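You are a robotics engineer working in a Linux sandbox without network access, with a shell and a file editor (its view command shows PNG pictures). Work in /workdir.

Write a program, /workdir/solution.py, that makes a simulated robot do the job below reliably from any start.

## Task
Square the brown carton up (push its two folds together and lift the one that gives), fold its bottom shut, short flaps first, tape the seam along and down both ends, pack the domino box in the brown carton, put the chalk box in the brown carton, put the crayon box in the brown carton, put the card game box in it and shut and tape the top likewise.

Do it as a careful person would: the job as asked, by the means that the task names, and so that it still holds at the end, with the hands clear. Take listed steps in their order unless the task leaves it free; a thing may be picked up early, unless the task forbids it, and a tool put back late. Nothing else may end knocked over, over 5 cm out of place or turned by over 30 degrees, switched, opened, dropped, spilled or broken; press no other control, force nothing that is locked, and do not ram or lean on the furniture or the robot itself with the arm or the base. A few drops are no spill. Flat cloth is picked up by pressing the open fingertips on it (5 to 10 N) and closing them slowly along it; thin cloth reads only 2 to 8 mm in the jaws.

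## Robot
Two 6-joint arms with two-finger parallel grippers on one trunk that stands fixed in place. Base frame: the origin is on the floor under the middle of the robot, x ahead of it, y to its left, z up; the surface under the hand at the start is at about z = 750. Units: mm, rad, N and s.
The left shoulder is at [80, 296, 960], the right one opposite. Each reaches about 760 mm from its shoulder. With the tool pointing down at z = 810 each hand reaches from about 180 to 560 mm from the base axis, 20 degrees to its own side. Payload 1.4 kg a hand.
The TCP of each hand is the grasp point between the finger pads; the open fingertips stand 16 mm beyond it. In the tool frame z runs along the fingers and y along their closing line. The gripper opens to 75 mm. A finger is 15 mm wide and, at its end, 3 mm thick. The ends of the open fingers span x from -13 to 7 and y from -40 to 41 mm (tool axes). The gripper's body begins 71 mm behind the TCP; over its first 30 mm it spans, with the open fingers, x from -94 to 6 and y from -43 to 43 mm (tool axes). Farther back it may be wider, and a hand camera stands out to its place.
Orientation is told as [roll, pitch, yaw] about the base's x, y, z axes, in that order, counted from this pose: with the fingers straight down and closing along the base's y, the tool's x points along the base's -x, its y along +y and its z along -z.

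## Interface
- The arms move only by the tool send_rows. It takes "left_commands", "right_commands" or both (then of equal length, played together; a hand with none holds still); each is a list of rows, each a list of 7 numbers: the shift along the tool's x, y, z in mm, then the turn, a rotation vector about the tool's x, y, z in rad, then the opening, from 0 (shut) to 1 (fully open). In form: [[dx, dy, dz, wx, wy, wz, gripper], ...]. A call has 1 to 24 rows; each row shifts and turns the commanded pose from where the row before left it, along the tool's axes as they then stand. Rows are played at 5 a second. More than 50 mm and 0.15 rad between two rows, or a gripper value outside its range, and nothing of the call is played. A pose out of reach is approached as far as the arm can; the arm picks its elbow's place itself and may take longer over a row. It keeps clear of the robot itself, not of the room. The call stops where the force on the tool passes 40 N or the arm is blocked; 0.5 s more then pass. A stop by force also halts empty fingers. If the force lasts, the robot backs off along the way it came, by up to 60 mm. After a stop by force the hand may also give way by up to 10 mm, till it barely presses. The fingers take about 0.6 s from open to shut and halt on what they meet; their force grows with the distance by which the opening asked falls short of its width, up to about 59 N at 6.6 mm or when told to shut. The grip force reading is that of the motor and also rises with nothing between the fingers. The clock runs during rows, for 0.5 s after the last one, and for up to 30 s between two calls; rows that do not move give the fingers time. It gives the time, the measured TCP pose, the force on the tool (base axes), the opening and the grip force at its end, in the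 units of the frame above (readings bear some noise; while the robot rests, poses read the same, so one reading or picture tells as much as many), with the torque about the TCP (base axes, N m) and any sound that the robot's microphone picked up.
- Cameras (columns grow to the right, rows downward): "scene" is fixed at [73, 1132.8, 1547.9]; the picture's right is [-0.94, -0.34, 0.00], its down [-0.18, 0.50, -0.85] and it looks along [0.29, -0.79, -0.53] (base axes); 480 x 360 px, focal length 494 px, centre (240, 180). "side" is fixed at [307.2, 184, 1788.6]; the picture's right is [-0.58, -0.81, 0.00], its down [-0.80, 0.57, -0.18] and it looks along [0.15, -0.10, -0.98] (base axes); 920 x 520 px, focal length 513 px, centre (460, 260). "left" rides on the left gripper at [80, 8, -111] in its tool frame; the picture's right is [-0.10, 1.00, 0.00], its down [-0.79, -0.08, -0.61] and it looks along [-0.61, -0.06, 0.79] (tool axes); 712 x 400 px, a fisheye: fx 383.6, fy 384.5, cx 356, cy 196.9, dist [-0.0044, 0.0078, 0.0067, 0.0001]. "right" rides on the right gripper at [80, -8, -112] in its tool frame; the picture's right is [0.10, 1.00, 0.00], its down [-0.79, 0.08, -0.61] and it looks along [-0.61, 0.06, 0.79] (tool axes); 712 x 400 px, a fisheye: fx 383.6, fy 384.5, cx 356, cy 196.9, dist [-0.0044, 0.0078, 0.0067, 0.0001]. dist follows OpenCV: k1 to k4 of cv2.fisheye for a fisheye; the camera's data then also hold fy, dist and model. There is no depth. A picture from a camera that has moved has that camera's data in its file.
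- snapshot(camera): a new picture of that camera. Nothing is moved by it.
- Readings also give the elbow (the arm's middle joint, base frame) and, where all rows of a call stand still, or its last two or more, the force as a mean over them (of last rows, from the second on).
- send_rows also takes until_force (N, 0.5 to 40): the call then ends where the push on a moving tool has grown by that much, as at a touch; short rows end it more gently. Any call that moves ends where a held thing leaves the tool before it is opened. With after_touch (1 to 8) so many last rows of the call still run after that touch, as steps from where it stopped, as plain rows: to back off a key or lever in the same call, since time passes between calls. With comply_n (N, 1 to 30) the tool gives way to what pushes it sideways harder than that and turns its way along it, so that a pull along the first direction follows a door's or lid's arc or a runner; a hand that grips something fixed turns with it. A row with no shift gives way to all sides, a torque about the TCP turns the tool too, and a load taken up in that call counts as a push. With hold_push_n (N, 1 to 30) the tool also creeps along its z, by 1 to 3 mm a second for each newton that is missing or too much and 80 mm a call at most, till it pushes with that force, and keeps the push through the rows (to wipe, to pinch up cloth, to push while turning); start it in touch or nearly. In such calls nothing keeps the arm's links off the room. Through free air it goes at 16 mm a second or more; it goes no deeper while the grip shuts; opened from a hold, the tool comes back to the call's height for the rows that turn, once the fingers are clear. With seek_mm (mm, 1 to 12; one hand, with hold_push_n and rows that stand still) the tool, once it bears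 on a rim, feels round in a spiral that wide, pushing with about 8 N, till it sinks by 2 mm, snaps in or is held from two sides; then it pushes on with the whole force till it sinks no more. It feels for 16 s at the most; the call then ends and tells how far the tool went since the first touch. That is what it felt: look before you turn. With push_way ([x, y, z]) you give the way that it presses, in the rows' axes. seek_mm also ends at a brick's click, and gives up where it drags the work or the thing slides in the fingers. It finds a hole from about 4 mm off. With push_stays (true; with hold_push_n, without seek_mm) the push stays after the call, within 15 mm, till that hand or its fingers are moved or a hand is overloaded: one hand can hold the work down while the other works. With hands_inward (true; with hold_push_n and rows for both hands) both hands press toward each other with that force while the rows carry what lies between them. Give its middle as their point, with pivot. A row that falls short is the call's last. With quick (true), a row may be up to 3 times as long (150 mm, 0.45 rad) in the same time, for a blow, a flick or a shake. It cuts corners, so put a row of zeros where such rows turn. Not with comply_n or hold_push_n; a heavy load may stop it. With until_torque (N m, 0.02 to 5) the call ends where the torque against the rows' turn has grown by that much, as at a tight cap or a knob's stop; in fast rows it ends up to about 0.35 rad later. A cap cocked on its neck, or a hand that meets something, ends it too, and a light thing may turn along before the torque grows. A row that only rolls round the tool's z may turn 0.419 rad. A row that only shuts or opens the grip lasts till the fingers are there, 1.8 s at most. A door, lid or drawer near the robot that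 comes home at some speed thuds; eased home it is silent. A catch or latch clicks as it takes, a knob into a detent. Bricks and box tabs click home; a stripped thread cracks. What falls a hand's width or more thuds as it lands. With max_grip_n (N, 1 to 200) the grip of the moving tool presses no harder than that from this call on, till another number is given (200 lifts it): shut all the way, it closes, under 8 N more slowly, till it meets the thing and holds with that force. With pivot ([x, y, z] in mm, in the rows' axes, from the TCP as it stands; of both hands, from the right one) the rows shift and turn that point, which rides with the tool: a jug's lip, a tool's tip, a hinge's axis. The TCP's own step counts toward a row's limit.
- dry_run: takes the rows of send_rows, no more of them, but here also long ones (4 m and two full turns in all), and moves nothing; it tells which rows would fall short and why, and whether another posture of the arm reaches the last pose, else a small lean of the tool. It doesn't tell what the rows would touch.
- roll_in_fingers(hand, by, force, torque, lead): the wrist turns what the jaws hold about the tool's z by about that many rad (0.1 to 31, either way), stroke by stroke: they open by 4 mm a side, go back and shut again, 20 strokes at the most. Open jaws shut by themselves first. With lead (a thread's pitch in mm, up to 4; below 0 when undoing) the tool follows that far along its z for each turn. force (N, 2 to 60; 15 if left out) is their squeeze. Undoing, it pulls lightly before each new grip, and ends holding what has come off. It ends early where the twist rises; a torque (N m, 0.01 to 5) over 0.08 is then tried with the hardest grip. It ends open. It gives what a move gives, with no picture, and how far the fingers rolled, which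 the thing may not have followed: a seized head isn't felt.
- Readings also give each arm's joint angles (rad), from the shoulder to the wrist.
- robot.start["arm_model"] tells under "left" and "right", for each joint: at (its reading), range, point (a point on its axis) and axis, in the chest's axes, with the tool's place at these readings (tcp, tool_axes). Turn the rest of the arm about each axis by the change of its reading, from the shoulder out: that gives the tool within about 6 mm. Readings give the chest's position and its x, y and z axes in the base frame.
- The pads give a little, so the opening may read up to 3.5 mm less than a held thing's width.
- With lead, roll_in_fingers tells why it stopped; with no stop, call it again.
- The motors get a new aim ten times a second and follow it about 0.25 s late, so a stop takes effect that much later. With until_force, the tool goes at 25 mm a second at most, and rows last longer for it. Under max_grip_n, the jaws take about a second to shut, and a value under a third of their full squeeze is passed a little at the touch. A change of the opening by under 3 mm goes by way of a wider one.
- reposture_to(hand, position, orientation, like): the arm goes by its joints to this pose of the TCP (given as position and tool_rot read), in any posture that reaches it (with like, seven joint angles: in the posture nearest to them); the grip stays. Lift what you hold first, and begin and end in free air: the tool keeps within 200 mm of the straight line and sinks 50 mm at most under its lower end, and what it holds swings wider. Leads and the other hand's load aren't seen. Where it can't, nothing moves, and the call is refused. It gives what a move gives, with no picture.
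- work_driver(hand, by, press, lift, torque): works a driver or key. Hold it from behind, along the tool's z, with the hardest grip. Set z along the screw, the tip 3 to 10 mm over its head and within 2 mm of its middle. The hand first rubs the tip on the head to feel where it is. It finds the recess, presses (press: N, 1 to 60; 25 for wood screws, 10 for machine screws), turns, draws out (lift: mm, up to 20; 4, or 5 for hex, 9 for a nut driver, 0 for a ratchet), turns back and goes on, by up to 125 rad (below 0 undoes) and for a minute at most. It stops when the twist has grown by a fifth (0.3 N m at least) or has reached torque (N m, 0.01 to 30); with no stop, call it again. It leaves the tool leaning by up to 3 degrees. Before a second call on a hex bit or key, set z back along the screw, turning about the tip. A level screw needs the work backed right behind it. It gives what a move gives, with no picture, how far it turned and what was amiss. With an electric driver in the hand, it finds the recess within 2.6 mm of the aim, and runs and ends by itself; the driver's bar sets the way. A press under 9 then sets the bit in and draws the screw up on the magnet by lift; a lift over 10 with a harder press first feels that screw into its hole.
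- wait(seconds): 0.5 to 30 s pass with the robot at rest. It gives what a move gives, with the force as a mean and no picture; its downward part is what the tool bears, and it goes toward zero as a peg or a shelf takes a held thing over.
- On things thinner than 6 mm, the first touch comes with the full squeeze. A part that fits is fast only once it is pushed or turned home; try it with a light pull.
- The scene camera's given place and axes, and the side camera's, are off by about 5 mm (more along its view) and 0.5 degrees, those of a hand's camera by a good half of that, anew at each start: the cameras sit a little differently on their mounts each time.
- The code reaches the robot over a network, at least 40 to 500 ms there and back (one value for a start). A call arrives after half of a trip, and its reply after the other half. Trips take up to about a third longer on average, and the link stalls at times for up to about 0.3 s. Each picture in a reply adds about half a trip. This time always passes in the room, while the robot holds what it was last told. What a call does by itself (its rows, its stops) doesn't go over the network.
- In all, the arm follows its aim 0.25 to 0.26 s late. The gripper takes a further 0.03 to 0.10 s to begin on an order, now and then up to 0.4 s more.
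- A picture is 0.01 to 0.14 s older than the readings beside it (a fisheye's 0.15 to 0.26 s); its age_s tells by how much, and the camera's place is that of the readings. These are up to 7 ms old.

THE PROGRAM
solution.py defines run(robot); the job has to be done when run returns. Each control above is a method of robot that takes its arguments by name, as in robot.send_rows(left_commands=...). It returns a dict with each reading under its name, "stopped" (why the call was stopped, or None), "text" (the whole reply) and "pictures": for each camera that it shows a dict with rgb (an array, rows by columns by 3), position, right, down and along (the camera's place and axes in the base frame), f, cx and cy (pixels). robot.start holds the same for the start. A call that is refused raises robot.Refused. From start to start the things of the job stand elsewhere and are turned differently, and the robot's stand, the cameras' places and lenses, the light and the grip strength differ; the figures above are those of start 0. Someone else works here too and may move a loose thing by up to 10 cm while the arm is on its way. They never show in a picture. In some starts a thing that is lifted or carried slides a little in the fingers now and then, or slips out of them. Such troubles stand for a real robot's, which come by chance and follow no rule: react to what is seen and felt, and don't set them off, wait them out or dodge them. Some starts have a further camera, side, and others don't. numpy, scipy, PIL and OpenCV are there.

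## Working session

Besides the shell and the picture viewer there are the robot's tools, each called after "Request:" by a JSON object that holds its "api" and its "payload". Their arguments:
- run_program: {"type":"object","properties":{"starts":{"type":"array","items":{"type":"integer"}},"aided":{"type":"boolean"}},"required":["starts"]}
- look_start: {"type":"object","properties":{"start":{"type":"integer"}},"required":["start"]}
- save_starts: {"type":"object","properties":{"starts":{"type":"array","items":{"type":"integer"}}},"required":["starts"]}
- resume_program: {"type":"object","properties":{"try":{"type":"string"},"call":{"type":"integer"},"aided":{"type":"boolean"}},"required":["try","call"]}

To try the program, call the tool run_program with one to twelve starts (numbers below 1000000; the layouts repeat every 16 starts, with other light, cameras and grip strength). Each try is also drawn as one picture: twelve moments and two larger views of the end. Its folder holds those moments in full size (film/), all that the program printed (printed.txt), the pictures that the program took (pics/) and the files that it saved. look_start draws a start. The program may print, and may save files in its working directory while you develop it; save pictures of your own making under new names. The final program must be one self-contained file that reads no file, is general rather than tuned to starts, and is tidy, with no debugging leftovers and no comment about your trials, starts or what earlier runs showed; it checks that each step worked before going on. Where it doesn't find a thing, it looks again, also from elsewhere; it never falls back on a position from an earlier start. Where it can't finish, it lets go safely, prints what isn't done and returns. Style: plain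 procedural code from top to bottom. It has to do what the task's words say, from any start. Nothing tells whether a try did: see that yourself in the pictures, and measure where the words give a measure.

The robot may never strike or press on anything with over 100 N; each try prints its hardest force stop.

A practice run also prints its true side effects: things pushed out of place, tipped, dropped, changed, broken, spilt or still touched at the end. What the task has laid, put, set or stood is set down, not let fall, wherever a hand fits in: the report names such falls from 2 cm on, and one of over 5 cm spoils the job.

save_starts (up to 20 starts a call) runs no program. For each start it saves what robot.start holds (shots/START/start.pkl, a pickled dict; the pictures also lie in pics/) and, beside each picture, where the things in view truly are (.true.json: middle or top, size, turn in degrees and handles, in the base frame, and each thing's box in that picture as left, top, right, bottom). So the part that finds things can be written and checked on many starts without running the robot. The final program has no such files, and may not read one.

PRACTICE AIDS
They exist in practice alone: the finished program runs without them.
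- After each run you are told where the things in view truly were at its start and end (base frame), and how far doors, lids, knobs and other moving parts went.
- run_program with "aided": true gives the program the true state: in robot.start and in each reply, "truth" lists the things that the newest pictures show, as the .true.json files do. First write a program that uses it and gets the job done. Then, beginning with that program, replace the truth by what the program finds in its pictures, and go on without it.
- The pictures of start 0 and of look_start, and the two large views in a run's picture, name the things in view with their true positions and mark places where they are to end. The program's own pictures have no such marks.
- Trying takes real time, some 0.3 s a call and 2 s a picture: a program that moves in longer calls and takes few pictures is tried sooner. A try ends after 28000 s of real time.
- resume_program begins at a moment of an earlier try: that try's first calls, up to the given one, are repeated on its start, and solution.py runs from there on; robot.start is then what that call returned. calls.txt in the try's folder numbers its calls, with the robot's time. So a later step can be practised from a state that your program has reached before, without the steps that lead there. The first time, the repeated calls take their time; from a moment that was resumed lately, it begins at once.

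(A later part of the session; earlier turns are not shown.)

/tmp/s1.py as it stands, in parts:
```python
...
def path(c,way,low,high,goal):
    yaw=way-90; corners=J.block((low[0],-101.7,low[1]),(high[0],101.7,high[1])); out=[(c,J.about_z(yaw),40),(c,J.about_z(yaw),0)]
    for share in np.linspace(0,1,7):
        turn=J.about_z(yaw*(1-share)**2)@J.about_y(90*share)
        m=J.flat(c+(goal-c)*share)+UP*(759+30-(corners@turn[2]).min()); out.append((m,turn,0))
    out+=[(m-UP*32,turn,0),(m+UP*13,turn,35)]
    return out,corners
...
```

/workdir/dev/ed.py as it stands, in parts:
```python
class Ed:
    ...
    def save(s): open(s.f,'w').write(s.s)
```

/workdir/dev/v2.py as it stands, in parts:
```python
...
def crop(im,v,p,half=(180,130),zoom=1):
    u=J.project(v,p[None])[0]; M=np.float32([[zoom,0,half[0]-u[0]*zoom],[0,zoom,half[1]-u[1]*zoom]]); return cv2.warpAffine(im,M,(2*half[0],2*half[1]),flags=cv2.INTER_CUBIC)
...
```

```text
truly, at the start (base frame, mm): domino box middle [472.0, 263.0, 777.0], turned -18.0 degrees; brown carton inside top [345.0, 30.0, 832.0], turned -90.0 degrees; chalk box middle [388.0, -270.0, 774.0], turned -113.0 degrees; crayon box middle [324.0, 309.0, 773.0], turned -149.0 degrees; card game box middle [510.0, -277.0, 771.0], turned 163.0 degrees; brown carton back bottom flap middle [304.0, -110.0, 770.0], turned to 0.0 degrees (shut 90.0, open 0.0); brown carton left bottom flap middle [308.0, 60.0, 767.0], turned to 0.0 degrees (shut 90.0, open 0.0); brown carton back wall middle [390.0, -110.0, 770.0], turned to 178.0 degrees (shut 90.0, open 0.0); brown carton left wall middle [390.0, 60.0, 767.0], turned to 2.0 degrees (shut 90.0, open 0.0); brown carton front bottom flap middle [304.0, 30.0, 761.0], turned to 0.0 degrees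 (shut 90.0, open 0.0); black work board middle [390.0, -40.0, 754.0], turned -90.0 degrees; brown carton back top flap middle [476.0, -110.0, 770.0], turned to 0.0 degrees (shut 90.0, open 0.0); brown carton left top flap middle [472.0, 60.0, 767.0], turned to 0.0 degrees (shut 90.0, open 0.0); brown carton front top flap middle [476.0, 30.0, 761.0], turned to 0.0 degrees (shut 90.0, open 0.0); base tier left door middle [344.0, 438.0, 871.0], turned to 0.0 degrees (shut 0.0, open 150.0); base tier front snap bead middle [453.0, 439.0, 967.0], slid to 0.0 (shut 0.0, open 4.0)
truly, at the end (base frame, mm): brown carton middle [443.0, 76.0, 811.0], turned -30.0 degrees; brown carton left top flap middle [351.0, 46.0, 858.0], turned to 90.0 degrees (shut 90.0, open 0.0); brown carton left wall middle [319.0, 63.0, 811.0], turned to 89.1 degrees (shut 90.0, open 0.0); brown carton front top flap middle [425.0, 45.0, 862.0], turned to 90.3 degrees (shut 90.0, open 0.0); brown carton back top flap middle [391.0, -19.0, 862.0], turned to 90.2 degrees (shut 90.0, open 0.0); red tape gun middle [398.0, -400.0, 788.0], turned 0.0 degrees; brown carton right top flap middle [465.0, -20.0, 858.0], turned to 90.0 degrees (shut 90.0, open 0.0); brown carton back wall middle [373.0, -50.0, 811.0], turned to 90.9 degrees (shut 90.0, open 0.0); base tier left door middle [344.0, 438.0, 871.0], turned to 0.0 degrees (shut 0.0, open 150.0); base tier front snap bead middle [453.0, 439.0, 967.0], slid to 0.0 (shut 0.0, open 4.0); black work board middle [390.0, -40.0, 754.0], turned -90.0 degrees; brown carton right wall middle [496.0, -37.0, 811.0], turned to 89.1 degrees (shut 90.0, open 0.0); base tier door frame middle [453.0, 437.0, 846.0], turned to 90.0 degrees (shut 0.0, open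 90.0)
truly, parts that move: brown carton back bottom flap turns from 90 (shut) to 0 (open) degrees: 0 at the start, -0.1 to 90.3 on the way, 90 at the end; brown carton left bottom flap turns from 90 (shut) to 0 (open) degrees: 0 at the start, 0 to 142.5 on the way, 89.7 at the end; brown carton back wall turns from 90 (shut) to 0 (open) degrees: 178 at the start, 45 to 178 on the way, 90.9 at the end; brown carton left wall turns from 90 (shut) to 0 (open) degrees: 2 at the start, 2 to 135 on the way, 89.1 at the end; brown carton front bottom flap turns from 90 (shut) to 0 (open) degrees: 0 at the start, 0 to 90.3 on the way, 90.1 at the end; brown carton back top flap turns from 90 (shut) to 0 (open) degrees: 0 at the start, -1.6 to 90.4 on the way, 90.2 at the end; brown carton left top flap turns from 90 (shut) to 0 (open) degrees: 0 at the start, -0.5 to 140.8 on the way, 90 at the end; brown carton front top flap turns from 90 (shut) to 0 (open) degrees: 0 at the start, -0.9 to 90.3 on the way, 90.3 at the end
All steps are done.

start 174: the program ran to its end; ended at 897 s after 628 calls; force stops 0; side effects: none; picture: runs/078_start174/film.png
truly, at the start (base frame, mm): brown carton middle [390.0, 30.0, 761.0], turned -90.0 degrees; domino box middle [502.0, 206.0, 777.0], turned 116.0 degrees; brown carton inside top [345.0, 30.0, 832.0], turned -90.0 degrees; chalk box middle [300.0, -275.0, 774.0], turned 2.0 degrees; crayon box middle [313.0, 296.0, 773.0], turned -127.0 degrees; card game box middle [499.0, -278.0, 771.0], turned -105.0 degrees; base tier left snap bead middle [240.0, 633.0, 967.0], slid to 0.0 (shut 0.0, open 4.0); base tier left door middle [368.0, 434.0, 871.0], turned to 0.0 degrees (shut 0.0, open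 150.0); brown carton back bottom flap middle [304.0, -110.0, 770.0], turned to 0.0 degrees (shut 90.0, open 0.0); base tier left side panel middle [238.0, 633.0, 872.0], turned to 90.0 degrees (shut 0.0, open 90.0); brown carton back wall middle [390.0, -110.0, 770.0], turned to 178.0 degrees (shut 90.0, open 0.0); base tier front snap bead middle [477.0, 439.0, 967.0], slid to 0.0 (shut 0.0, open 4.0); black work board middle [390.0, -40.0, 754.0], turned -90.0 degrees; brown carton back top flap middle [476.0, -110.0, 770.0], turned to 0.0 degrees (shut 90.0, open 0.0); brown carton front bottom flap middle [304.0, 30.0, 761.0], turned to 0.0 degrees (shut 90.0, open 0.0); base tier door frame middle [477.0, 437.0, 846.0], turned to 90.0 degrees (shut 0.0, open 90.0)
truly, at the end (base frame, mm): brown carton middle [443.0, 85.0, 811.0], turned -29.0 degrees; brown carton left top flap middle [351.0, 54.0, 858.0], turned to 90.0 degrees (shut 90.0, open 0.0); brown carton left wall middle [320.0, 71.0, 811.0], turned to 89.0 degrees (shut 90.0, open 0.0); brown carton front top flap middle [426.0, 53.0, 862.0], turned to 90.3 degrees (shut 90.0, open 0.0); brown carton back top flap middle [392.0, -11.0, 862.0], turned to 90.2 degrees (shut 90.0, open 0.0); red tape gun middle [398.0, -401.0, 788.0], turned 1.0 degrees; brown carton right top flap middle [467.0, -11.0, 858.0], turned to 90.0 degrees (shut 90.0, open 0.0); brown carton back wall middle [375.0, -42.0, 811.0], turned to 91.0 degrees (shut 90.0, open 0.0); base tier left door middle [368.0, 434.0, 871.0], turned to 0.0 degrees (shut 0.0, open 150.0); base tier front snap bead middle [477.0, 439.0, 967.0], slid to 0.0 (shut 0.0, open 4.0); black work board middle [390.0, -40.0, 754.0], turned -90.0 degrees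; brown carton right wall middle [498.0, -28.0, 811.0], turned to 89.0 degrees (shut 90.0, open 0.0); base tier door frame middle [477.0, 437.0, 846.0], turned to 90.0 degrees (shut 0.0, open 90.0)
truly, parts that move: base tier left snap bead slides from 0 (shut) to 4 (open) mm: 0 at the start, 0 to 0 on the way, 0 at the end; base tier left door turns from 0 (shut) to 150 (open) degrees: 0 at the start, 0 to 0 on the way, 0 at the end; brown carton back bottom flap turns from 90 (shut) to 0 (open) degrees: 0 at the start, -0.2 to 90.3 on the way, 90 at the end; base tier left side panel turns from 0 (shut) to 90 (open) degrees: 90 at the start, 90 to 90 on the way, 90 at the end; brown carton back wall turns from 90 (shut) to 0 (open) degrees: 178 at the start, 45 to 178 on the way, 91 at the end; base tier front snap bead slides from 0 (shut) to 4 (open) mm: 0 at the start, 0 to 0 on the way, 0 at the end; brown carton back top flap turns from 90 (shut) to 0 (open) degrees: 0 at the start, -2.1 to 90.4 on the way, 90.2 at the end; brown carton front bottom flap turns from 90 (shut) to 0 (open) degrees: 0 at the start, 0 to 90.4 on the way, 90 at the end
All steps are done.

start 176: the program ran to its end; ended at 1275 s after 696 calls; force stops 0; side effects: none; picture: runs/078_start176/film.png
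truly, at the start (base frame, mm): domino box middle [538.0, 413.0, 777.0], turned -88.0 degrees; brown carton inside top [435.0, 166.0, 832.0], turned -90.0 degrees; chalk box middle [390.0, -139.0, 774.0], turned 2.0 degrees; crayon box middle [426.0, 330.0, 773.0], turned -171.0 degrees; card game box middle [562.0, -149.0, 771.0], turned -14.0 degrees; brown carton left bottom flap middle [398.0, 196.0, 767.0], turned to 0.0 degrees (shut 90.0, open 0.0); brown carton front bottom flap middle [394.0, 166.0, 761.0], turned to 0.0 degrees (shut 90.0, open 0.0); brown carton back bottom flap middle [394.0, 26.0, 770.0], turned to 0.0 degrees (shut 90.0, open 0.0); brown carton right bottom flap middle [398.0, -4.0, 763.0], turned to -0.0 degrees (shut 90.0, open 0.0); brown carton left wall middle [480.0, 196.0, 767.0], turned to 2.0 degrees (shut 90.0, open 0.0); brown carton back wall middle [480.0, 26.0, 770.0], turned to 178.0 degrees (shut 90.0, open 0.0); brown carton right wall middle [480.0, -4.0, 763.0], turned to 2.0 degrees (shut 90.0, open 0.0); base tier left door middle [436.0, 587.0, 871.0], turned to 0.0 degrees (shut 0.0, open 150.0); brown carton left top flap middle [563.0, 196.0, 767.0], turned to 0.0 degrees (shut 90.0, open 0.0); black work board middle [480.0, 96.0, 754.0], turned -90.0 degrees; brown carton front top flap middle [566.0, 166.0, 761.0], turned to 0.0 degrees (shut 90.0, open 0.0)
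truly, at the end (base frame, mm): brown carton middle [436.0, 82.0, 811.0], turned -29.0 degrees; brown carton left top flap middle [345.0, 51.0, 858.0], turned to 90.0 degrees (shut 90.0, open 0.0); brown carton left wall middle [314.0, 68.0, 811.0], turned to 88.7 degrees (shut 90.0, open 0.0); brown carton front top flap middle [419.0, 51.0, 862.0], turned to 90.3 degrees (shut 90.0, open 0.0); brown carton back top flap middle [386.0, -14.0, 862.0], turned to 90.1 degrees (shut 90.0, open 0.0); brown carton right top flap middle [460.0, -14.0, 858.0], turned to 90.0 degrees (shut 90.0, open 0.0); brown carton back wall middle [369.0, -45.0, 811.0], turned to 91.3 degrees (shut 90.0, open 0.0); red tape gun middle [489.0, -267.0, 788.0], turned 0.0 degrees; black work board middle [480.0, 96.0, 754.0], turned -90.0 degrees; brown carton right wall middle [492.0, -31.0, 811.0], turned to 88.7 degrees (shut 90.0, open 0.0)
truly, parts that move: brown carton left bottom flap turns from 90 (shut) to 0 (open) degrees: 0 at the start, 0 to 143.5 on the way, 89.7 at the end; brown carton front bottom flap turns from 90 (shut) to 0 (open) degrees: 0 at the start, 0 to 90.4 on the way, 90 at the end; brown carton back bottom flap turns from 90 (shut) to 0 (open) degrees: 0 at the start, -0.1 to 90.3 on the way, 90 at the end; brown carton right bottom flap turns from 90 (shut) to 0 (open) degrees: -0 at the start, -0 to 146.4 on the way, 89.7 at the end; brown carton left wall turns from 90 (shut) to 0 (open) degrees: 2 at the start, 2 to 135 on the way, 88.7 at the end; brown carton back wall turns from 90 (shut) to 0 (open) degrees: 178 at the start, 45 to 178 on the way, 91.3 at the end; brown carton right wall turns from 90 (shut) to 0 (open) degrees: 2 at the start, 2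 to 135 on the way, 88.7 at the end; base tier left door turns from 0 (shut) to 150 (open) degrees: 0 at the start, 0 to 0 on the way, 0 at the end
All steps are done.

start 177: the program ran to its end; ended at 852 s after 568 calls; force stops 0; side effects: none; picture: runs/078_start177/film.png
truly, at the start (base frame, mm): brown carton middle [390.0, -20.0, 761.0], turned -90.0 degrees; domino box middle [510.0, 218.0, 777.0], turned 137.0 degrees; brown carton inside top [345.0, -20.0, 832.0], turned -90.0 degrees; chalk box middle [345.0, -323.0, 774.0], turned 108.0 degrees; crayon box middle [341.0, 237.0, 773.0], turned -31.0 degrees; card game box middle [497.0, -297.0, 771.0], turned -7.0 degrees; brown carton back bottom flap middle [304.0, -160.0, 770.0], turned to 0.0 degrees (shut 90.0, open 0.0); brown carton back wall middle [390.0, -160.0, 770.0], turned to 178.0 degrees (shut 90.0, open 0.0); brown carton left bottom flap middle [308.0, 10.0, 767.0], turned to 0.0 degrees (shut 90.0, open 0.0); brown carton left wall middle [390.0, 10.0, 767.0], turned to 2.0 degrees (shut 90.0, open 0.0); brown carton front bottom flap middle [304.0, -20.0, 761.0], turned to 0.0 degrees (shut 90.0, open 0.0); brown carton back top flap middle [476.0, -160.0, 770.0], turned to 0.0 degrees (shut 90.0, open 0.0); black work board middle [390.0, -90.0, 754.0], turned -90.0 degrees; brown carton left top flap middle [472.0, 10.0, 767.0], turned to 0.0 degrees (shut 90.0, open 0.0); base tier left door middle [343.0, 380.0, 871.0], turned to 0.0 degrees (shut 0.0, open 150.0); brown carton front top flap middle [476.0, -20.0, 761.0], turned to 0.0 degrees (shut 90.0, open 0.0)
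truly, at the end (base frame, mm): brown carton middle [441.0, 61.0, 811.0], turned -29.0 degrees; brown carton left top flap middle [349.0, 31.0, 858.0], turned to 89.9 degrees (shut 90.0, open 0.0); brown carton left wall middle [317.0, 48.0, 811.0], turned to 89.5 degrees (shut 90.0, open 0.0); brown carton front top flap middle [423.0, 30.0, 862.0], turned to 90.3 degrees (shut 90.0, open 0.0); brown carton back top flap middle [389.0, -34.0, 862.0], turned to 90.1 degrees (shut 90.0, open 0.0); red tape gun middle [398.0, -450.0, 788.0], turned 1.0 degrees; base tier left door middle [343.0, 380.0, 871.0], turned to 0.0 degrees (shut 0.0, open 150.0); base tier front snap bead middle [453.0, 382.0, 967.0], slid to 0.0 (shut 0.0, open 4.0); brown carton right top flap middle [464.0, -35.0, 858.0], turned to 89.9 degrees (shut 90.0, open 0.0); brown carton back wall middle [371.0, -65.0, 811.0], turned to 90.5 degrees (shut 90.0, open 0.0); base tier door frame middle [453.0, 379.0, 846.0], turned to 90.0 degrees (shut 0.0, open 90.0); brown carton right wall middle [495.0, -52.0, 811.0], turned to 89.5 degrees (shut 90.0, open 0.0); black work board middle [390.0, -90.0, 754.0], turned -90.0 degrees; base tier right door middle [562.0, 378.0, 871.0], turned to 0.0 degrees (shut 0.0, open 150.0)
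truly, parts that move: brown carton back bottom flap turns from 90 (shut) to 0 (open) degrees: 0 at the start, -0.4 to 90.3 on the way, 90 at the end; brown carton back wall turns from 90 (shut) to 0 (open) degrees: 178 at the start, 45 to 178 on the way, 90.5 at the end; brown carton left bottom flap turns from 90 (shut) to 0 (open) degrees: 0 at the start, 0 to 141.2 on the way, 89.7 at the end; brown carton left wall turns from 90 (shut) to 0 (open) degrees: 2 at the start, 2 to 135 on the way, 89.5 at the end; brown carton front bottom flap turns from 90 (shut) to 0 (open) degrees: 0 at the start, 0 to 90.3 on the way, 90 at the end; brown carton back top flap turns from 90 (shut) to 0 (open) degrees: 0 at the start, -1.5 to 90.4 on the way, 90.1 at the end; brown carton left top flap turns from 90 (shut) to 0 (open) degrees: 0 at the start, -0.3 to 140.5 on the way, 89.9 at the end; base tier left door turns from 0 (shut) to 150 (open) degrees: 0 at the start, 0 to 0 on the way, 0 at the end
All steps are done.

start 180: the program ran to its end; ended at 939 s after 626 calls; force stops 0; side effects: none; picture: runs/078_start180/film.png
truly, at the start (base frame, mm): brown carton middle [390.0, 180.0, 761.0], turned -90.0 degrees; domino box middle [539.0, 381.0, 777.0], turned -23.0 degrees; brown carton inside top [345.0, 180.0, 832.0], turned -90.0 degrees; chalk box middle [247.0, -127.0, 774.0], turned -58.0 degrees; crayon box middle [348.0, 376.0, 773.0], turned -96.0 degrees; card game box middle [550.0, 43.0, 771.0], turned -99.0 degrees; brown carton back bottom flap middle [304.0, 40.0, 770.0], turned to 0.0 degrees (shut 90.0, open 0.0); brown carton back wall middle [390.0, 40.0, 770.0], turned to 178.0 degrees (shut 90.0, open 0.0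); brown carton left bottom flap middle [308.0, 210.0, 767.0], turned to 0.0 degrees (shut 90.0, open 0.0); base tier left door middle [336.0, 587.0, 871.0], turned to 0.0 degrees (shut 0.0, open 150.0); brown carton left wall middle [390.0, 210.0, 767.0], turned to 2.0 degrees (shut 90.0, open 0.0); base tier front snap bead middle [445.0, 589.0, 967.0], slid to 0.0 (shut 0.0, open 4.0); brown carton front bottom flap middle [304.0, 180.0, 761.0], turned to 0.0 degrees (shut 90.0, open 0.0); black work board middle [390.0, 110.0, 754.0], turned -90.0 degrees; brown carton back top flap middle [476.0, 40.0, 770.0], turned to 0.0 degrees (shut 90.0, open 0.0); base tier door frame middle [445.0, 587.0, 846.0], turned to 90.0 degrees (shut 0.0, open 90.0)
truly, at the end (base frame, mm): brown carton middle [445.0, 81.0, 811.0], turned -29.0 degrees; brown carton left top flap middle [353.0, 51.0, 858.0], turned to 89.9 degrees (shut 90.0, open 0.0); brown carton left wall middle [321.0, 68.0, 811.0], turned to 89.4 degrees (shut 90.0, open 0.0); brown carton front top flap middle [427.0, 50.0, 862.0], turned to 90.2 degrees (shut 90.0, open 0.0); red tape gun middle [399.0, -254.0, 788.0], turned 0.0 degrees; brown carton back top flap middle [393.0, -14.0, 862.0], turned to 90.2 degrees (shut 90.0, open 0.0); brown carton back wall middle [376.0, -45.0, 811.0], turned to 90.6 degrees (shut 90.0, open 0.0); brown carton right top flap middle [468.0, -14.0, 858.0], turned to 89.9 degrees (shut 90.0, open 0.0); black work board middle [390.0, 110.0, 754.0], turned -90.0 degrees; brown carton right wall middle [499.0, -32.0, 811.0], turned to 89.4 degrees (shut 90.0, open 0.0)
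truly, parts that move: brown carton back bottom flap turns from 90 (shut) to 0 (open) degrees: 0 at the start, 0 to 90.3 on the way, 90 at the end; brown carton back wall turns from 90 (shut) to 0 (open) degrees: 178 at the start, 45 to 178 on the way, 90.6 at the end; brown carton left bottom flap turns from 90 (shut) to 0 (open) degrees: 0 at the start, 0 to 144.5 on the way, 89.7 at the end; base tier left door turns from 0 (shut) to 150 (open) degrees: 0 at the start, 0 to 0 on the way, 0 at the end; brown carton left wall turns from 90 (shut) to 0 (open) degrees: 2 at the start, 2 to 135 on the way, 89.4 at the end; base tier front snap bead slides from 0 (shut) to 4 (open) mm: 0 at the start, 0 to 0 on the way, 0 at the end; brown carton front bottom flap turns from 90 (shut) to 0 (open) degrees: 0 at the start, 0 to 90.4 on the way, 90 at the end; brown carton back top flap turns from 90 (shut) to 0 (open) degrees: 0 at the start, -2.7 to 90.4 on the way, 90.2 at the end
All steps are done.

start 182: the program ran to its end; ended at 1195 s after 716 calls; force stops 0; side effects: none; picture: runs/078_start182/film.png
truly, at the start (base frame, mm): brown carton middle [491.0, 112.0, 761.0], turned -84.0 degrees; domino box middle [574.0, 377.0, 777.0], turned -128.0 degrees; brown carton inside top [447.0, 108.0, 832.0], turned -84.0 degrees; chalk box middle [327.0, -137.0, 774.0], turned 112.0 degrees; crayon box middle [377.0, 282.0, 773.0], turned -128.0 degrees; card game box middle [535.0, -175.0, 771.0], turned 5.0 degrees; brown carton left bottom flap middle [406.0, 133.0, 767.0], turned to 0.0 degrees (shut 90.0, open 0.0); brown carton front bottom flap middle [406.0, 103.0, 761.0], turned to 0.0 degrees (shut 90.0, open 0.0); brown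 carton back bottom flap middle [420.0, -36.0, 770.0], turned to 0.0 degrees (shut 90.0, open 0.0); brown carton left wall middle [488.0, 142.0, 767.0], turned to 2.0 degrees (shut 90.0, open 0.0); black work board middle [490.0, 60.0, 754.0], turned -90.0 degrees; brown carton back wall middle [506.0, -27.0, 770.0], turned to 178.0 degrees (shut 90.0, open 0.0); brown carton left top flap middle [570.0, 151.0, 767.0], turned to 0.0 degrees (shut 90.0, open 0.0); brown carton front top flap middle [577.0, 121.0, 761.0], turned to 0.0 degrees (shut 90.0, open 0.0); base tier left door middle [436.0, 537.0, 871.0], turned to 0.0 degrees (shut 0.0, open 150.0); brown carton back top flap middle [592.0, -18.0, 770.0], turned to 0.0 degrees (shut 90.0, open 0.0)
truly, at the end (base frame, mm): brown carton middle [435.0, 83.0, 811.0], turned -31.0 degrees; chalk box middle [445.0, -24.0, 781.0], turned 54.0 degrees; crayon box middle [393.0, 7.0, 776.0], turned -121.0 degrees; card game box middle [396.0, 3.0, 802.0], turned 59.0 degrees; brown carton left top flap middle [343.0, 55.0, 859.0], turned to 88.0 degrees (shut 90.0, open 0.0); brown carton back top flap middle [378.0, -18.0, 884.0], turned to 52.9 degrees (shut 90.0, open 0.0); brown carton front top flap middle [420.0, 58.0, 884.0], turned to 52.9 degrees (shut 90.0, open 0.0); brown carton left wall middle [312.0, 73.0, 811.0], turned to 88.5 degrees (shut 90.0, open 0.0); brown carton back wall middle [363.0, -42.0, 811.0], turned to 91.5 degrees (shut 90.0, open 0.0); brown carton right top flap middle [455.0, -15.0, 859.0], turned to 88.0 degrees (shut 90.0, open 0.0); brown carton front bottom flap middle [416.0, 52.0, 761.0], turned to 90.0 degrees (shut 90.0, open 0.0); brown carton right wall middle [486.0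, -33.0, 811.0], turned to 88.5 degrees (shut 90.0, open 0.0); black work board middle [490.0, 60.0, 754.0], turned -90.0 degrees
truly, parts that move: brown carton left bottom flap turns from 90 (shut) to 0 (open) degrees: 0 at the start, 0 to 143.7 on the way, 89.7 at the end; brown carton front bottom flap turns from 90 (shut) to 0 (open) degrees: 0 at the start, 0 to 90.3 on the way, 90 at the end; brown carton back bottom flap turns from 90 (shut) to 0 (open) degrees: 0 at the start, 0 to 90.3 on the way, 90 at the end; brown carton left wall turns from 90 (shut) to 0 (open) degrees: 2 at the start, 2 to 135 on the way, 88.5 at the end; brown carton back wall turns from 90 (shut) to 0 (open) degrees: 178 at the start, 45 to 178 on the way, 91.5 at the end; brown carton left top flap turns from 90 (shut) to 0 (open) degrees: 0 at the start, 0 to 140.8 on the way, 88 at the end; brown carton front top flap turns from 90 (shut) to 0 (open) degrees: 0 at the start, -0.2 to 90.3 on the way, 52.9 at the end; base tier left door turns from 0 (shut) to 150 (open) degrees: 0 at the start, 0 to 0 on the way, 0 at the end
Gave up (the tape gun does not lie in its place). Not done: tape the top; put the tape gun back

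start 184: the program ran to its end; ended at 969 s after 643 calls; force stops 0; side effects: none; picture: runs/078_start184/film.png
truly, at the start (base frame, mm): domino box middle [477.0, 357.0, 777.0], turned -48.0 degrees; brown carton inside top [345.0, 80.0, 832.0], turned -90.0 degrees; chalk box middle [300.0, -225.0, 774.0], turned 2.0 degrees; crayon box middle [249.0, 251.0, 773.0], turned -47.0 degrees; card game box middle [537.0, -224.0, 771.0], turned -66.0 degrees; brown carton back bottom flap middle [304.0, -60.0, 770.0], turned to 0.0 degrees (shut 90.0, open 0.0); brown carton left bottom flap middle [308.0, 110.0, 767.0], turned to 0.0 degrees (shut 90.0, open 0.0); brown carton front bottom flap middle [304.0, 80.0, 761.0], turned to 0.0 degrees (shut 90.0, open 0.0); brown carton left wall middle [390.0, 110.0, 767.0], turned to 2.0 degrees (shut 90.0, open 0.0); brown carton back wall middle [390.0, -60.0, 770.0], turned to 178.0 degrees (shut 90.0, open 0.0); black work board middle [390.0, 10.0, 754.0], turned -90.0 degrees; brown carton left top flap middle [472.0, 110.0, 767.0], turned to 0.0 degrees (shut 90.0, open 0.0); brown carton front top flap middle [476.0, 80.0, 761.0], turned to 0.0 degrees (shut 90.0, open 0.0); brown carton back top flap middle [476.0, -60.0, 770.0], turned to 0.0 degrees (shut 90.0, open 0.0); base tier left door middle [342.0, 490.0, 871.0], turned to 0.0 degrees (shut 0.0, open 150.0); base tier front snap bead middle [451.0, 491.0, 967.0], slid to 0.0 (shut 0.0, open 4.0)
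truly, at the end (base frame, mm): brown carton middle [441.0, 87.0, 811.0], turned -29.0 degrees; brown carton left top flap middle [349.0, 56.0, 858.0], turned to 90.0 degrees (shut 90.0, open 0.0); brown carton left wall middle [317.0, 72.0, 811.0], turned to 89.4 degrees (shut 90.0, open 0.0); brown carton front top flap middle [424.0, 56.0, 862.0], turned to 90.3 degrees (shut 90.0, open 0.0); brown carton back top flap middle [390.0, -8.0, 862.0], turned to 90.2 degrees (shut 90.0, open 0.0); red tape gun middle [401.0, -351.0, 788.0], turned 1.0 degrees; brown carton right top flap middle [465.0, -8.0, 858.0], turned to 90.0 degrees (shut 90.0, open 0.0); brown carton back wall middle [373.0, -40.0, 811.0], turned to 90.6 degrees (shut 90.0, open 0.0); black work board middle [390.0, 10.0, 754.0], turned -90.0 degrees; base tier left door middle [342.0, 490.0, 871.0], turned to 0.0 degrees (shut 0.0, open 150.0); brown carton right wall middle [496.0, -25.0, 811.0], turned to 89.4 degrees (shut 90.0, open 0.0)
truly, parts that move: brown carton back bottom flap turns from 90 (shut) to 0 (open) degrees: 0 at the start, -1.1 to 90.3 on the way, 90 at the end; brown carton left bottom flap turns from 90 (shut) to 0 (open) degrees: 0 at the start, 0 to 141.1 on the way, 89.7 at the end; brown carton front bottom flap turns from 90 (shut) to 0 (open) degrees: 0 at the start, 0 to 90.3 on the way, 90 at the end; brown carton left wall turns from 90 (shut) to 0 (open) degrees: 2 at the start, 2 to 135 on the way, 89.4 at the end; brown carton back wall turns from 90 (shut) to 0 (open) degrees: 178 at the start, 45 to 178 on the way, 90.6 at the end; brown carton left top flap turns from 90 (shut) to 0 (open) degrees: 0 at the start, -0.3 to 140.8 on the way, 90 at the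 end; brown carton front top flap turns from 90 (shut) to 0 (open) degrees: 0 at the start, -0.2 to 90.3 on the way, 90.3 at the end; brown carton back top flap turns from 90 (shut) to 0 (open) degrees: 0 at the start, -2 to 90.3 on the way, 90.2 at the end
All steps are done.

start 185: the program ran to its end; ended at 1065 s after 671 calls; force stops 0; side effects: none; picture: runs/078_start185/film.png
truly, at the start (base frame, mm): brown carton middle [390.0, 80.0, 761.0], turned -90.0 degrees; domino box middle [513.0, 315.0, 777.0], turned -112.0 degrees; brown carton inside top [345.0, 80.0, 832.0], turned -90.0 degrees; chalk box middle [235.0, -83.0, 774.0], turned -96.0 degrees; crayon box middle [234.0, 249.0, 773.0], turned 110.0 degrees; card game box middle [515.0, -232.0, 771.0], turned 25.0 degrees; brown carton back bottom flap middle [304.0, -60.0, 770.0], turned to 0.0 degrees (shut 90.0, open 0.0); brown carton back wall middle [390.0, -60.0, 770.0], turned to 178.0 degrees (shut 90.0, open 0.0); brown carton front bottom flap middle [304.0, 80.0, 761.0], turned to 0.0 degrees (shut 90.0, open 0.0); black work board middle [390.0, 10.0, 754.0], turned -90.0 degrees; brown carton left bottom flap middle [308.0, 110.0, 767.0], turned to 0.0 degrees (shut 90.0, open 0.0); brown carton left wall middle [390.0, 110.0, 767.0], turned to 2.0 degrees (shut 90.0, open 0.0); brown carton back top flap middle [476.0, -60.0, 770.0], turned to 0.0 degrees (shut 90.0, open 0.0); brown carton left top flap middle [472.0, 110.0, 767.0], turned to 0.0 degrees (shut 90.0, open 0.0); brown carton front top flap middle [476.0, 80.0, 761.0], turned to 0.0 degrees (shut 90.0, open 0.0); base tier left door middle [358.0, 484.0, 871.0], turned to 0.0 degrees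 (shut 0.0, open 150.0)
truly, at the end (base frame, mm): brown carton middle [427.0, 62.0, 811.0], turned -32.0 degrees; brown carton left top flap middle [334.0, 36.0, 858.0], turned to 90.0 degrees (shut 90.0, open 0.0); brown carton left wall middle [304.0, 54.0, 811.0], turned to 89.0 degrees (shut 90.0, open 0.0); brown carton front top flap middle [408.0, 32.0, 862.0], turned to 90.3 degrees (shut 90.0, open 0.0); red tape gun middle [399.0, -350.0, 788.0], turned 0.0 degrees; brown carton back top flap middle [372.0, -31.0, 862.0], turned to 90.2 degrees (shut 90.0, open 0.0); brown carton right top flap middle [446.0, -35.0, 858.0], turned to 90.0 degrees (shut 90.0, open 0.0); brown carton back wall middle [353.0, -61.0, 811.0], turned to 91.0 degrees (shut 90.0, open 0.0); black work board middle [390.0, 10.0, 754.0], turned -90.0 degrees; brown carton right wall middle [477.0, -53.0, 811.0], turned to 89.0 degrees (shut 90.0, open 0.0); base tier left door middle [358.0, 484.0, 871.0], turned to 0.0 degrees (shut 0.0, open 150.0)
truly, parts that move: brown carton back bottom flap turns from 90 (shut) to 0 (open) degrees: 0 at the start, -1.5 to 90.3 on the way, 90 at the end; brown carton back wall turns from 90 (shut) to 0 (open) degrees: 178 at the start, 45 to 178 on the way, 91 at the end; brown carton front bottom flap turns from 90 (shut) to 0 (open) degrees: 0 at the start, -1.5 to 90.4 on the way, 90 at the end; brown carton left bottom flap turns from 90 (shut) to 0 (open) degrees: 0 at the start, 0 to 142.7 on the way, 89.7 at the end; brown carton left wall turns from 90 (shut) to 0 (open) degrees: 2 at the start, 2 to 135 on the way, 89 at the end; brown carton back top flap turns from 90 (shut) to 0 (open) degrees: 0 at the start, -1.2 to 90.3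 on the way, 90.2 at the end; brown carton left top flap turns from 90 (shut) to 0 (open) degrees: 0 at the start, -0.9 to 139.9 on the way, 90 at the end; brown carton front top flap turns from 90 (shut) to 0 (open) degrees: 0 at the start, -1.8 to 90.3 on the way, 90.3 at the end
All steps are done.
```

```bash
cd /workdir; cmp solution.py src_v13/solution.py && cmp solution.py runs/078_start185/solution.py && echo final; python3 - <<'E'
from PIL import Image, ImageDraw
import glob,os,re
S=[164,170,172,173,174,176,177,180,184,185]
W=Image.new('RGB',(5*340,8*190))
for i,s in enumerate(S):
    d=f'runs/078_start{s}/pics/'
    P=sorted(glob.glob(d+'*.png'),key=lambda p:int(os.path.basename(p).split('_')[0]))
    n=[int(os.path.basename(p).split('_')[0]) for p in P]
    lone=[k for k,p in enumerate(P) if n[k]>230 and p.endswith('right.png') and n[k]-n[k-1]>1 and (k==len(P)-1 or n[k+1]-n[k]>1)]
    C=[l.split()[-1] for l in open(f'runs/078_start{s}/calls.txt') if l.strip()]
    print(s,[n[k] for k in lone],'reposture',C.count('reposture_to'))
    use=[[k for k in lone if n[k]<480][-1],lone[-1]]
    for j,k in enumerate(use):
        sc=[p for p in P[:k] if p.endswith('scene.png')][-1]
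        a=Image.open(P[k]).crop((106,100,606,380)).resize((340,190))
        b=Image.open(sc).resize((340,255)).crop((0,40,340,230))
        ImageDraw.Draw(a).text((4,4),f'{s} {"bottom" if j==0 else "top"}',fill=(255,255,0))
        W.paste(a,(i%5*340,(i//5*4+2*j)*190)); W.paste(b,(i%5*340,(i//5*4+2*j+1)*190))
W.save('v/tape078.png')
E
```

```text
final
164 [312, 625] reposture 0
170 [287, 363, 665] reposture 2
172 [318, 613] reposture 0
173 [315, 617] reposture 0
174 [324, 624] reposture 0
176 [395, 695] reposture 0
177 [261, 568] reposture 0
180 [315, 622] reposture 0
184 [286, 642] reposture 2
185 [294, 675] reposture 3
```

View /workdir/v/tape078.png

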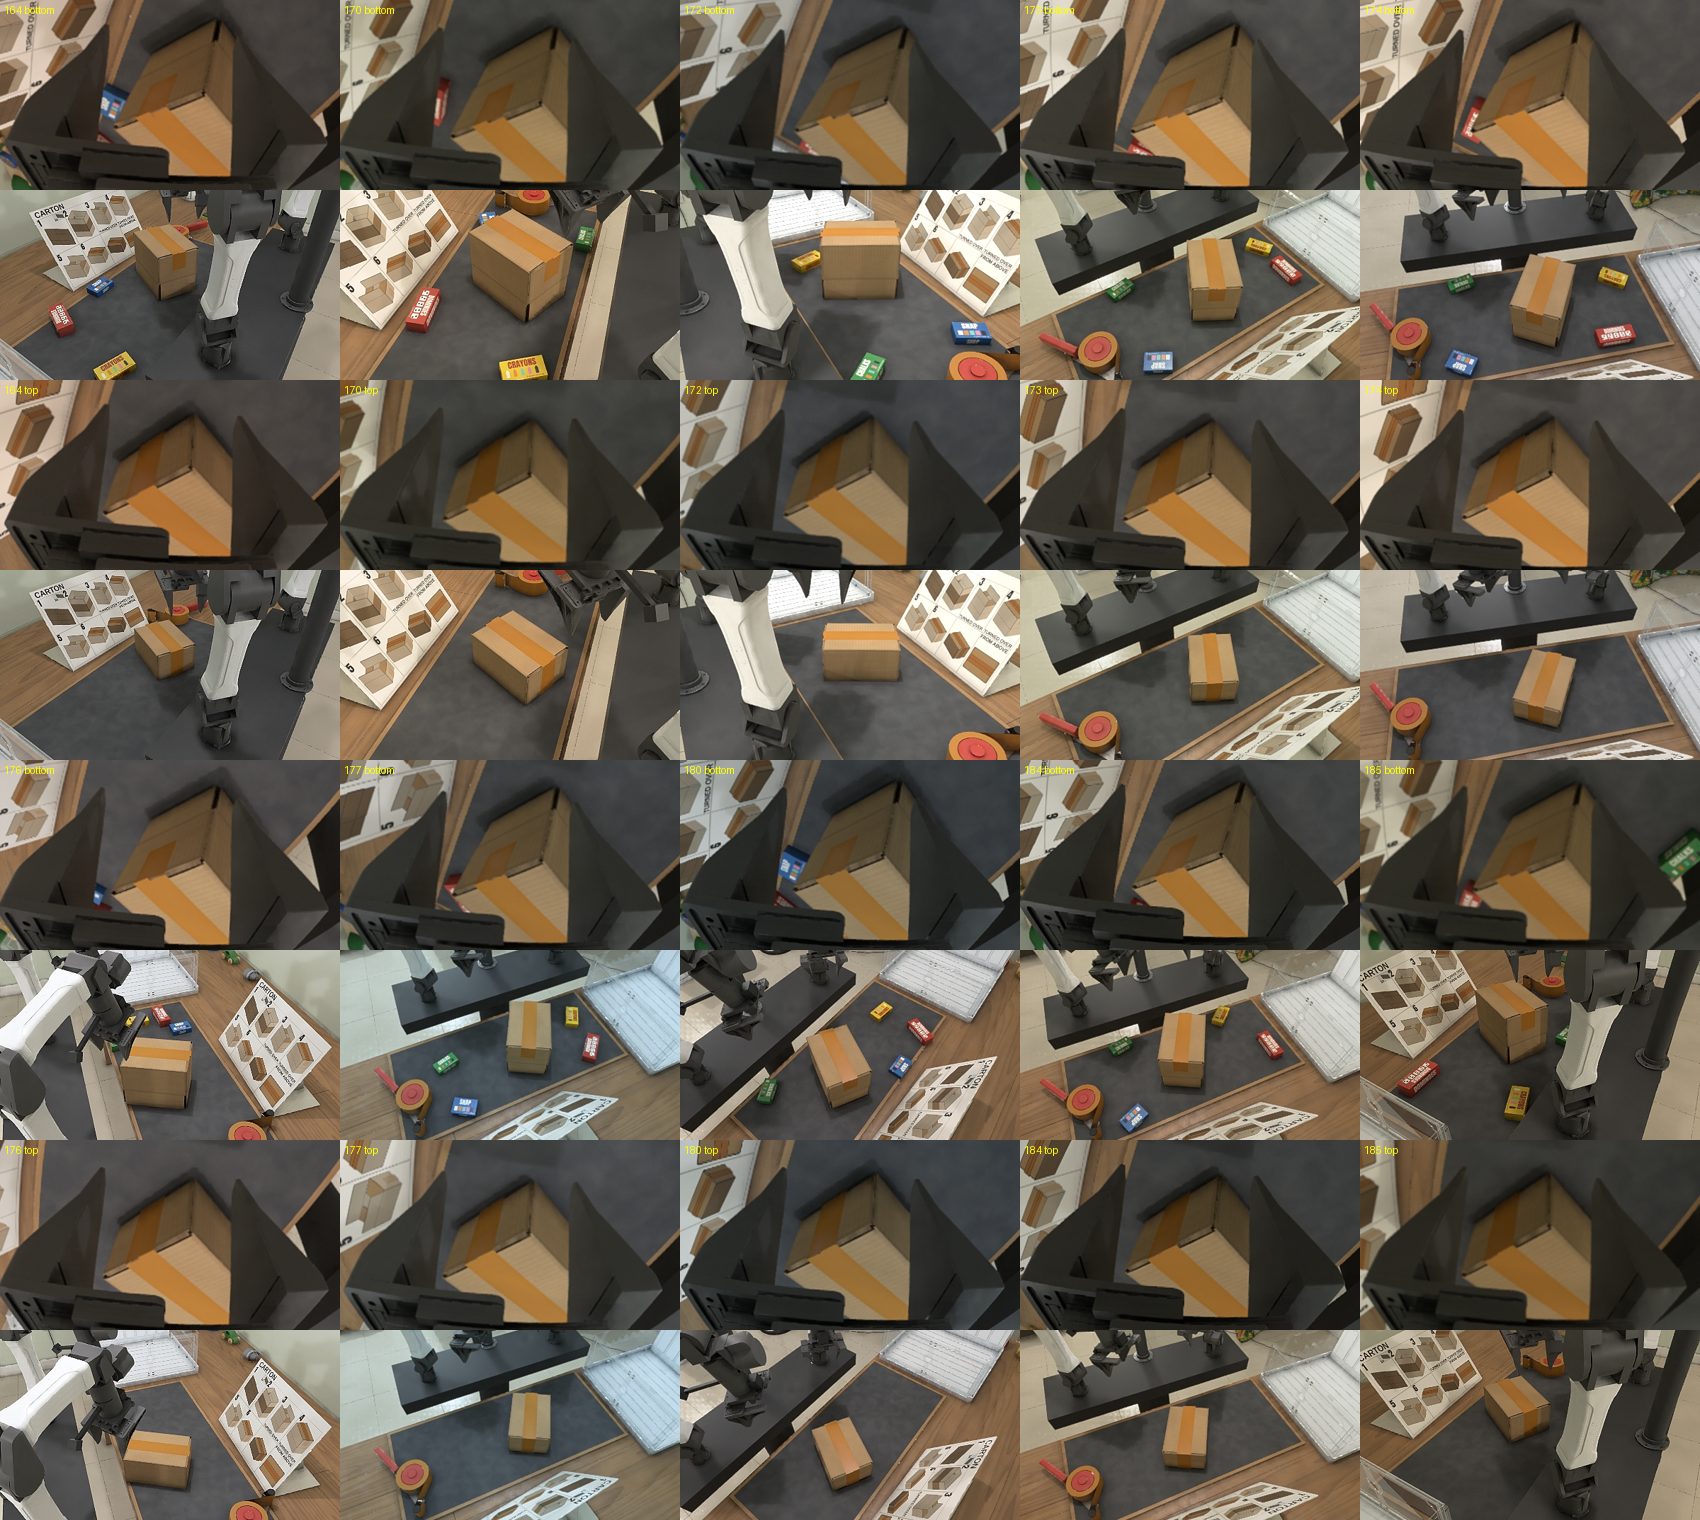

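View /workdir/runs/078_start182/film.png

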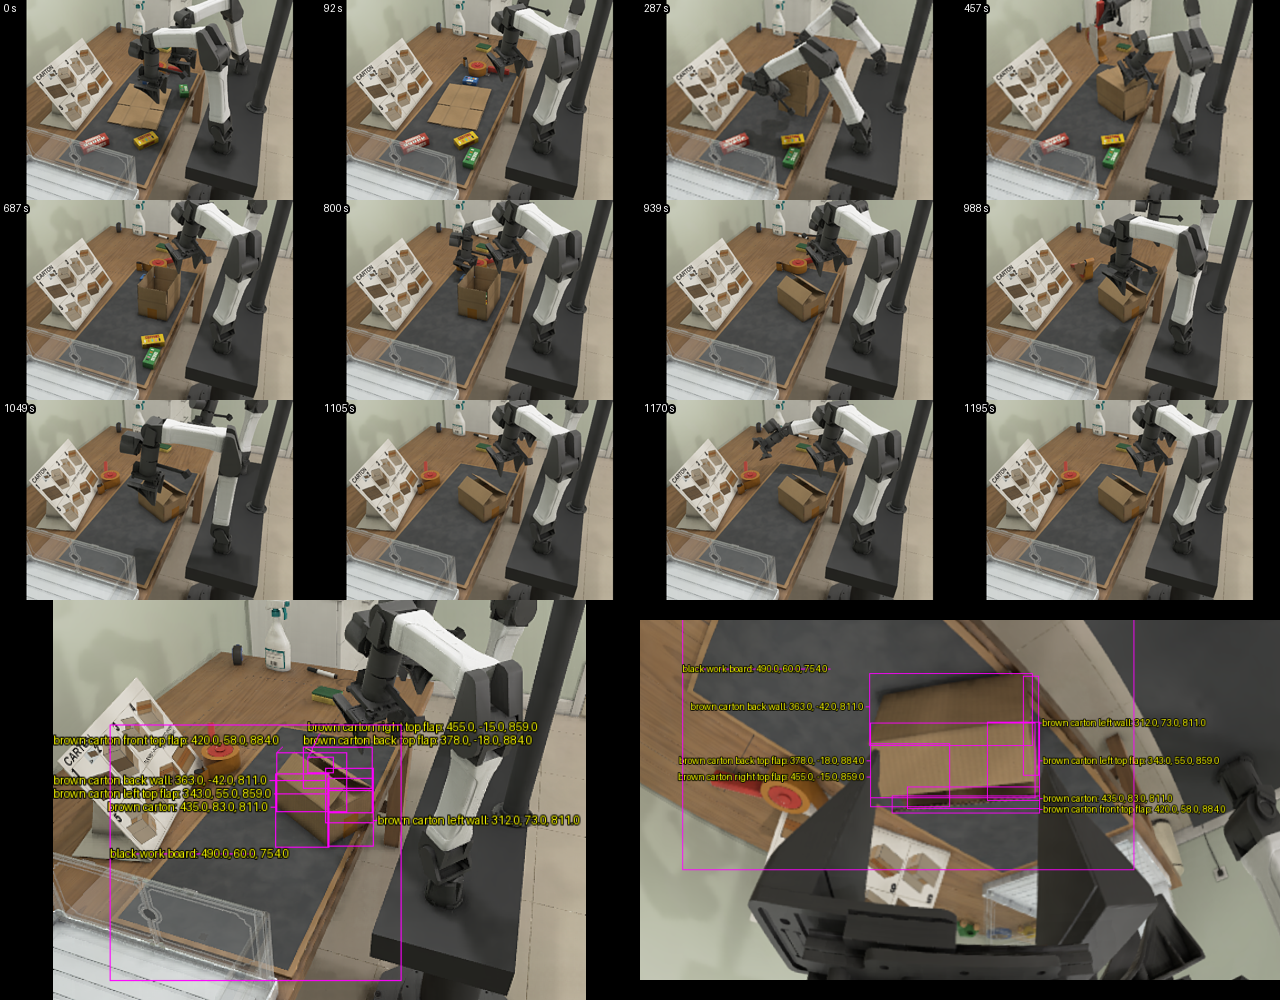

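```bash
cd /workdir; python3 - <<'E'
from PIL import Image, ImageDraw
import glob,os
rows=[]
for s in (170,184,185,182):
    d=f'runs/078_start{s}/'
    C=[l.split() for l in open(d+'calls.txt') if l.strip() and l[0].isdigit()]
    R=[i for i,c in enumerate(C) if c[-1]=='reposture_to']
    print(s,[(C[i][0],C[i][1]) for i in R])
    P=sorted(glob.glob(d+'pics/*.png'),key=lambda p:int(os.path.basename(p).split('_')[0]))
    P=[p for p in P if not os.path.basename(p).startswith('000')]
    snaps=[i for i,c in enumerate(C) if c[-1]=='snapshot']
    print(len(P),len(snaps))
    off=len(P)-len(snaps)
    for i in [i for i in R if i-1 not in R]:
        k=sum(j<i for j in snaps)+off
        pick=[[p for p in P[:k] if 'scene' in p][-1],[p for p in P[:k] if 'right' in p or 'left' in p][-1],[p for p in P[k:] if 'scene' in p][0],[p for p in P[k:] if 'right' in p or 'left' in p][0]]
        rows.append((f'{s} t{C[i][1]}',pick))
rows=rows[:6]
W=Image.new('RGB',(1600,260*len(rows)))
for r,(t,pick) in enumerate(rows):
    x=0
    for j,p in enumerate(pick):
        im=Image.open(p); im=im.resize((346,260) if 'scene' in p else (454,260)); ImageDraw.Draw(im).text((3,3),t+(' before' if j<2 else ' after'),fill=(255,255,0)); W.paste(im,(x,260*r)); x+=im.size[0]
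W.save('v/stops078.png')
E
```

```text
170 [('392', '709.3'), ('394', '714.1')]
211 211
184 [('347', '554.1'), ('349', '557.6')]
208 208
185 [('389', '640.7'), ('408', '658.5'), ('457', '720.5')]
218 218
182 [('565', '958.9'), ('566', '959.9')]
261 261
```

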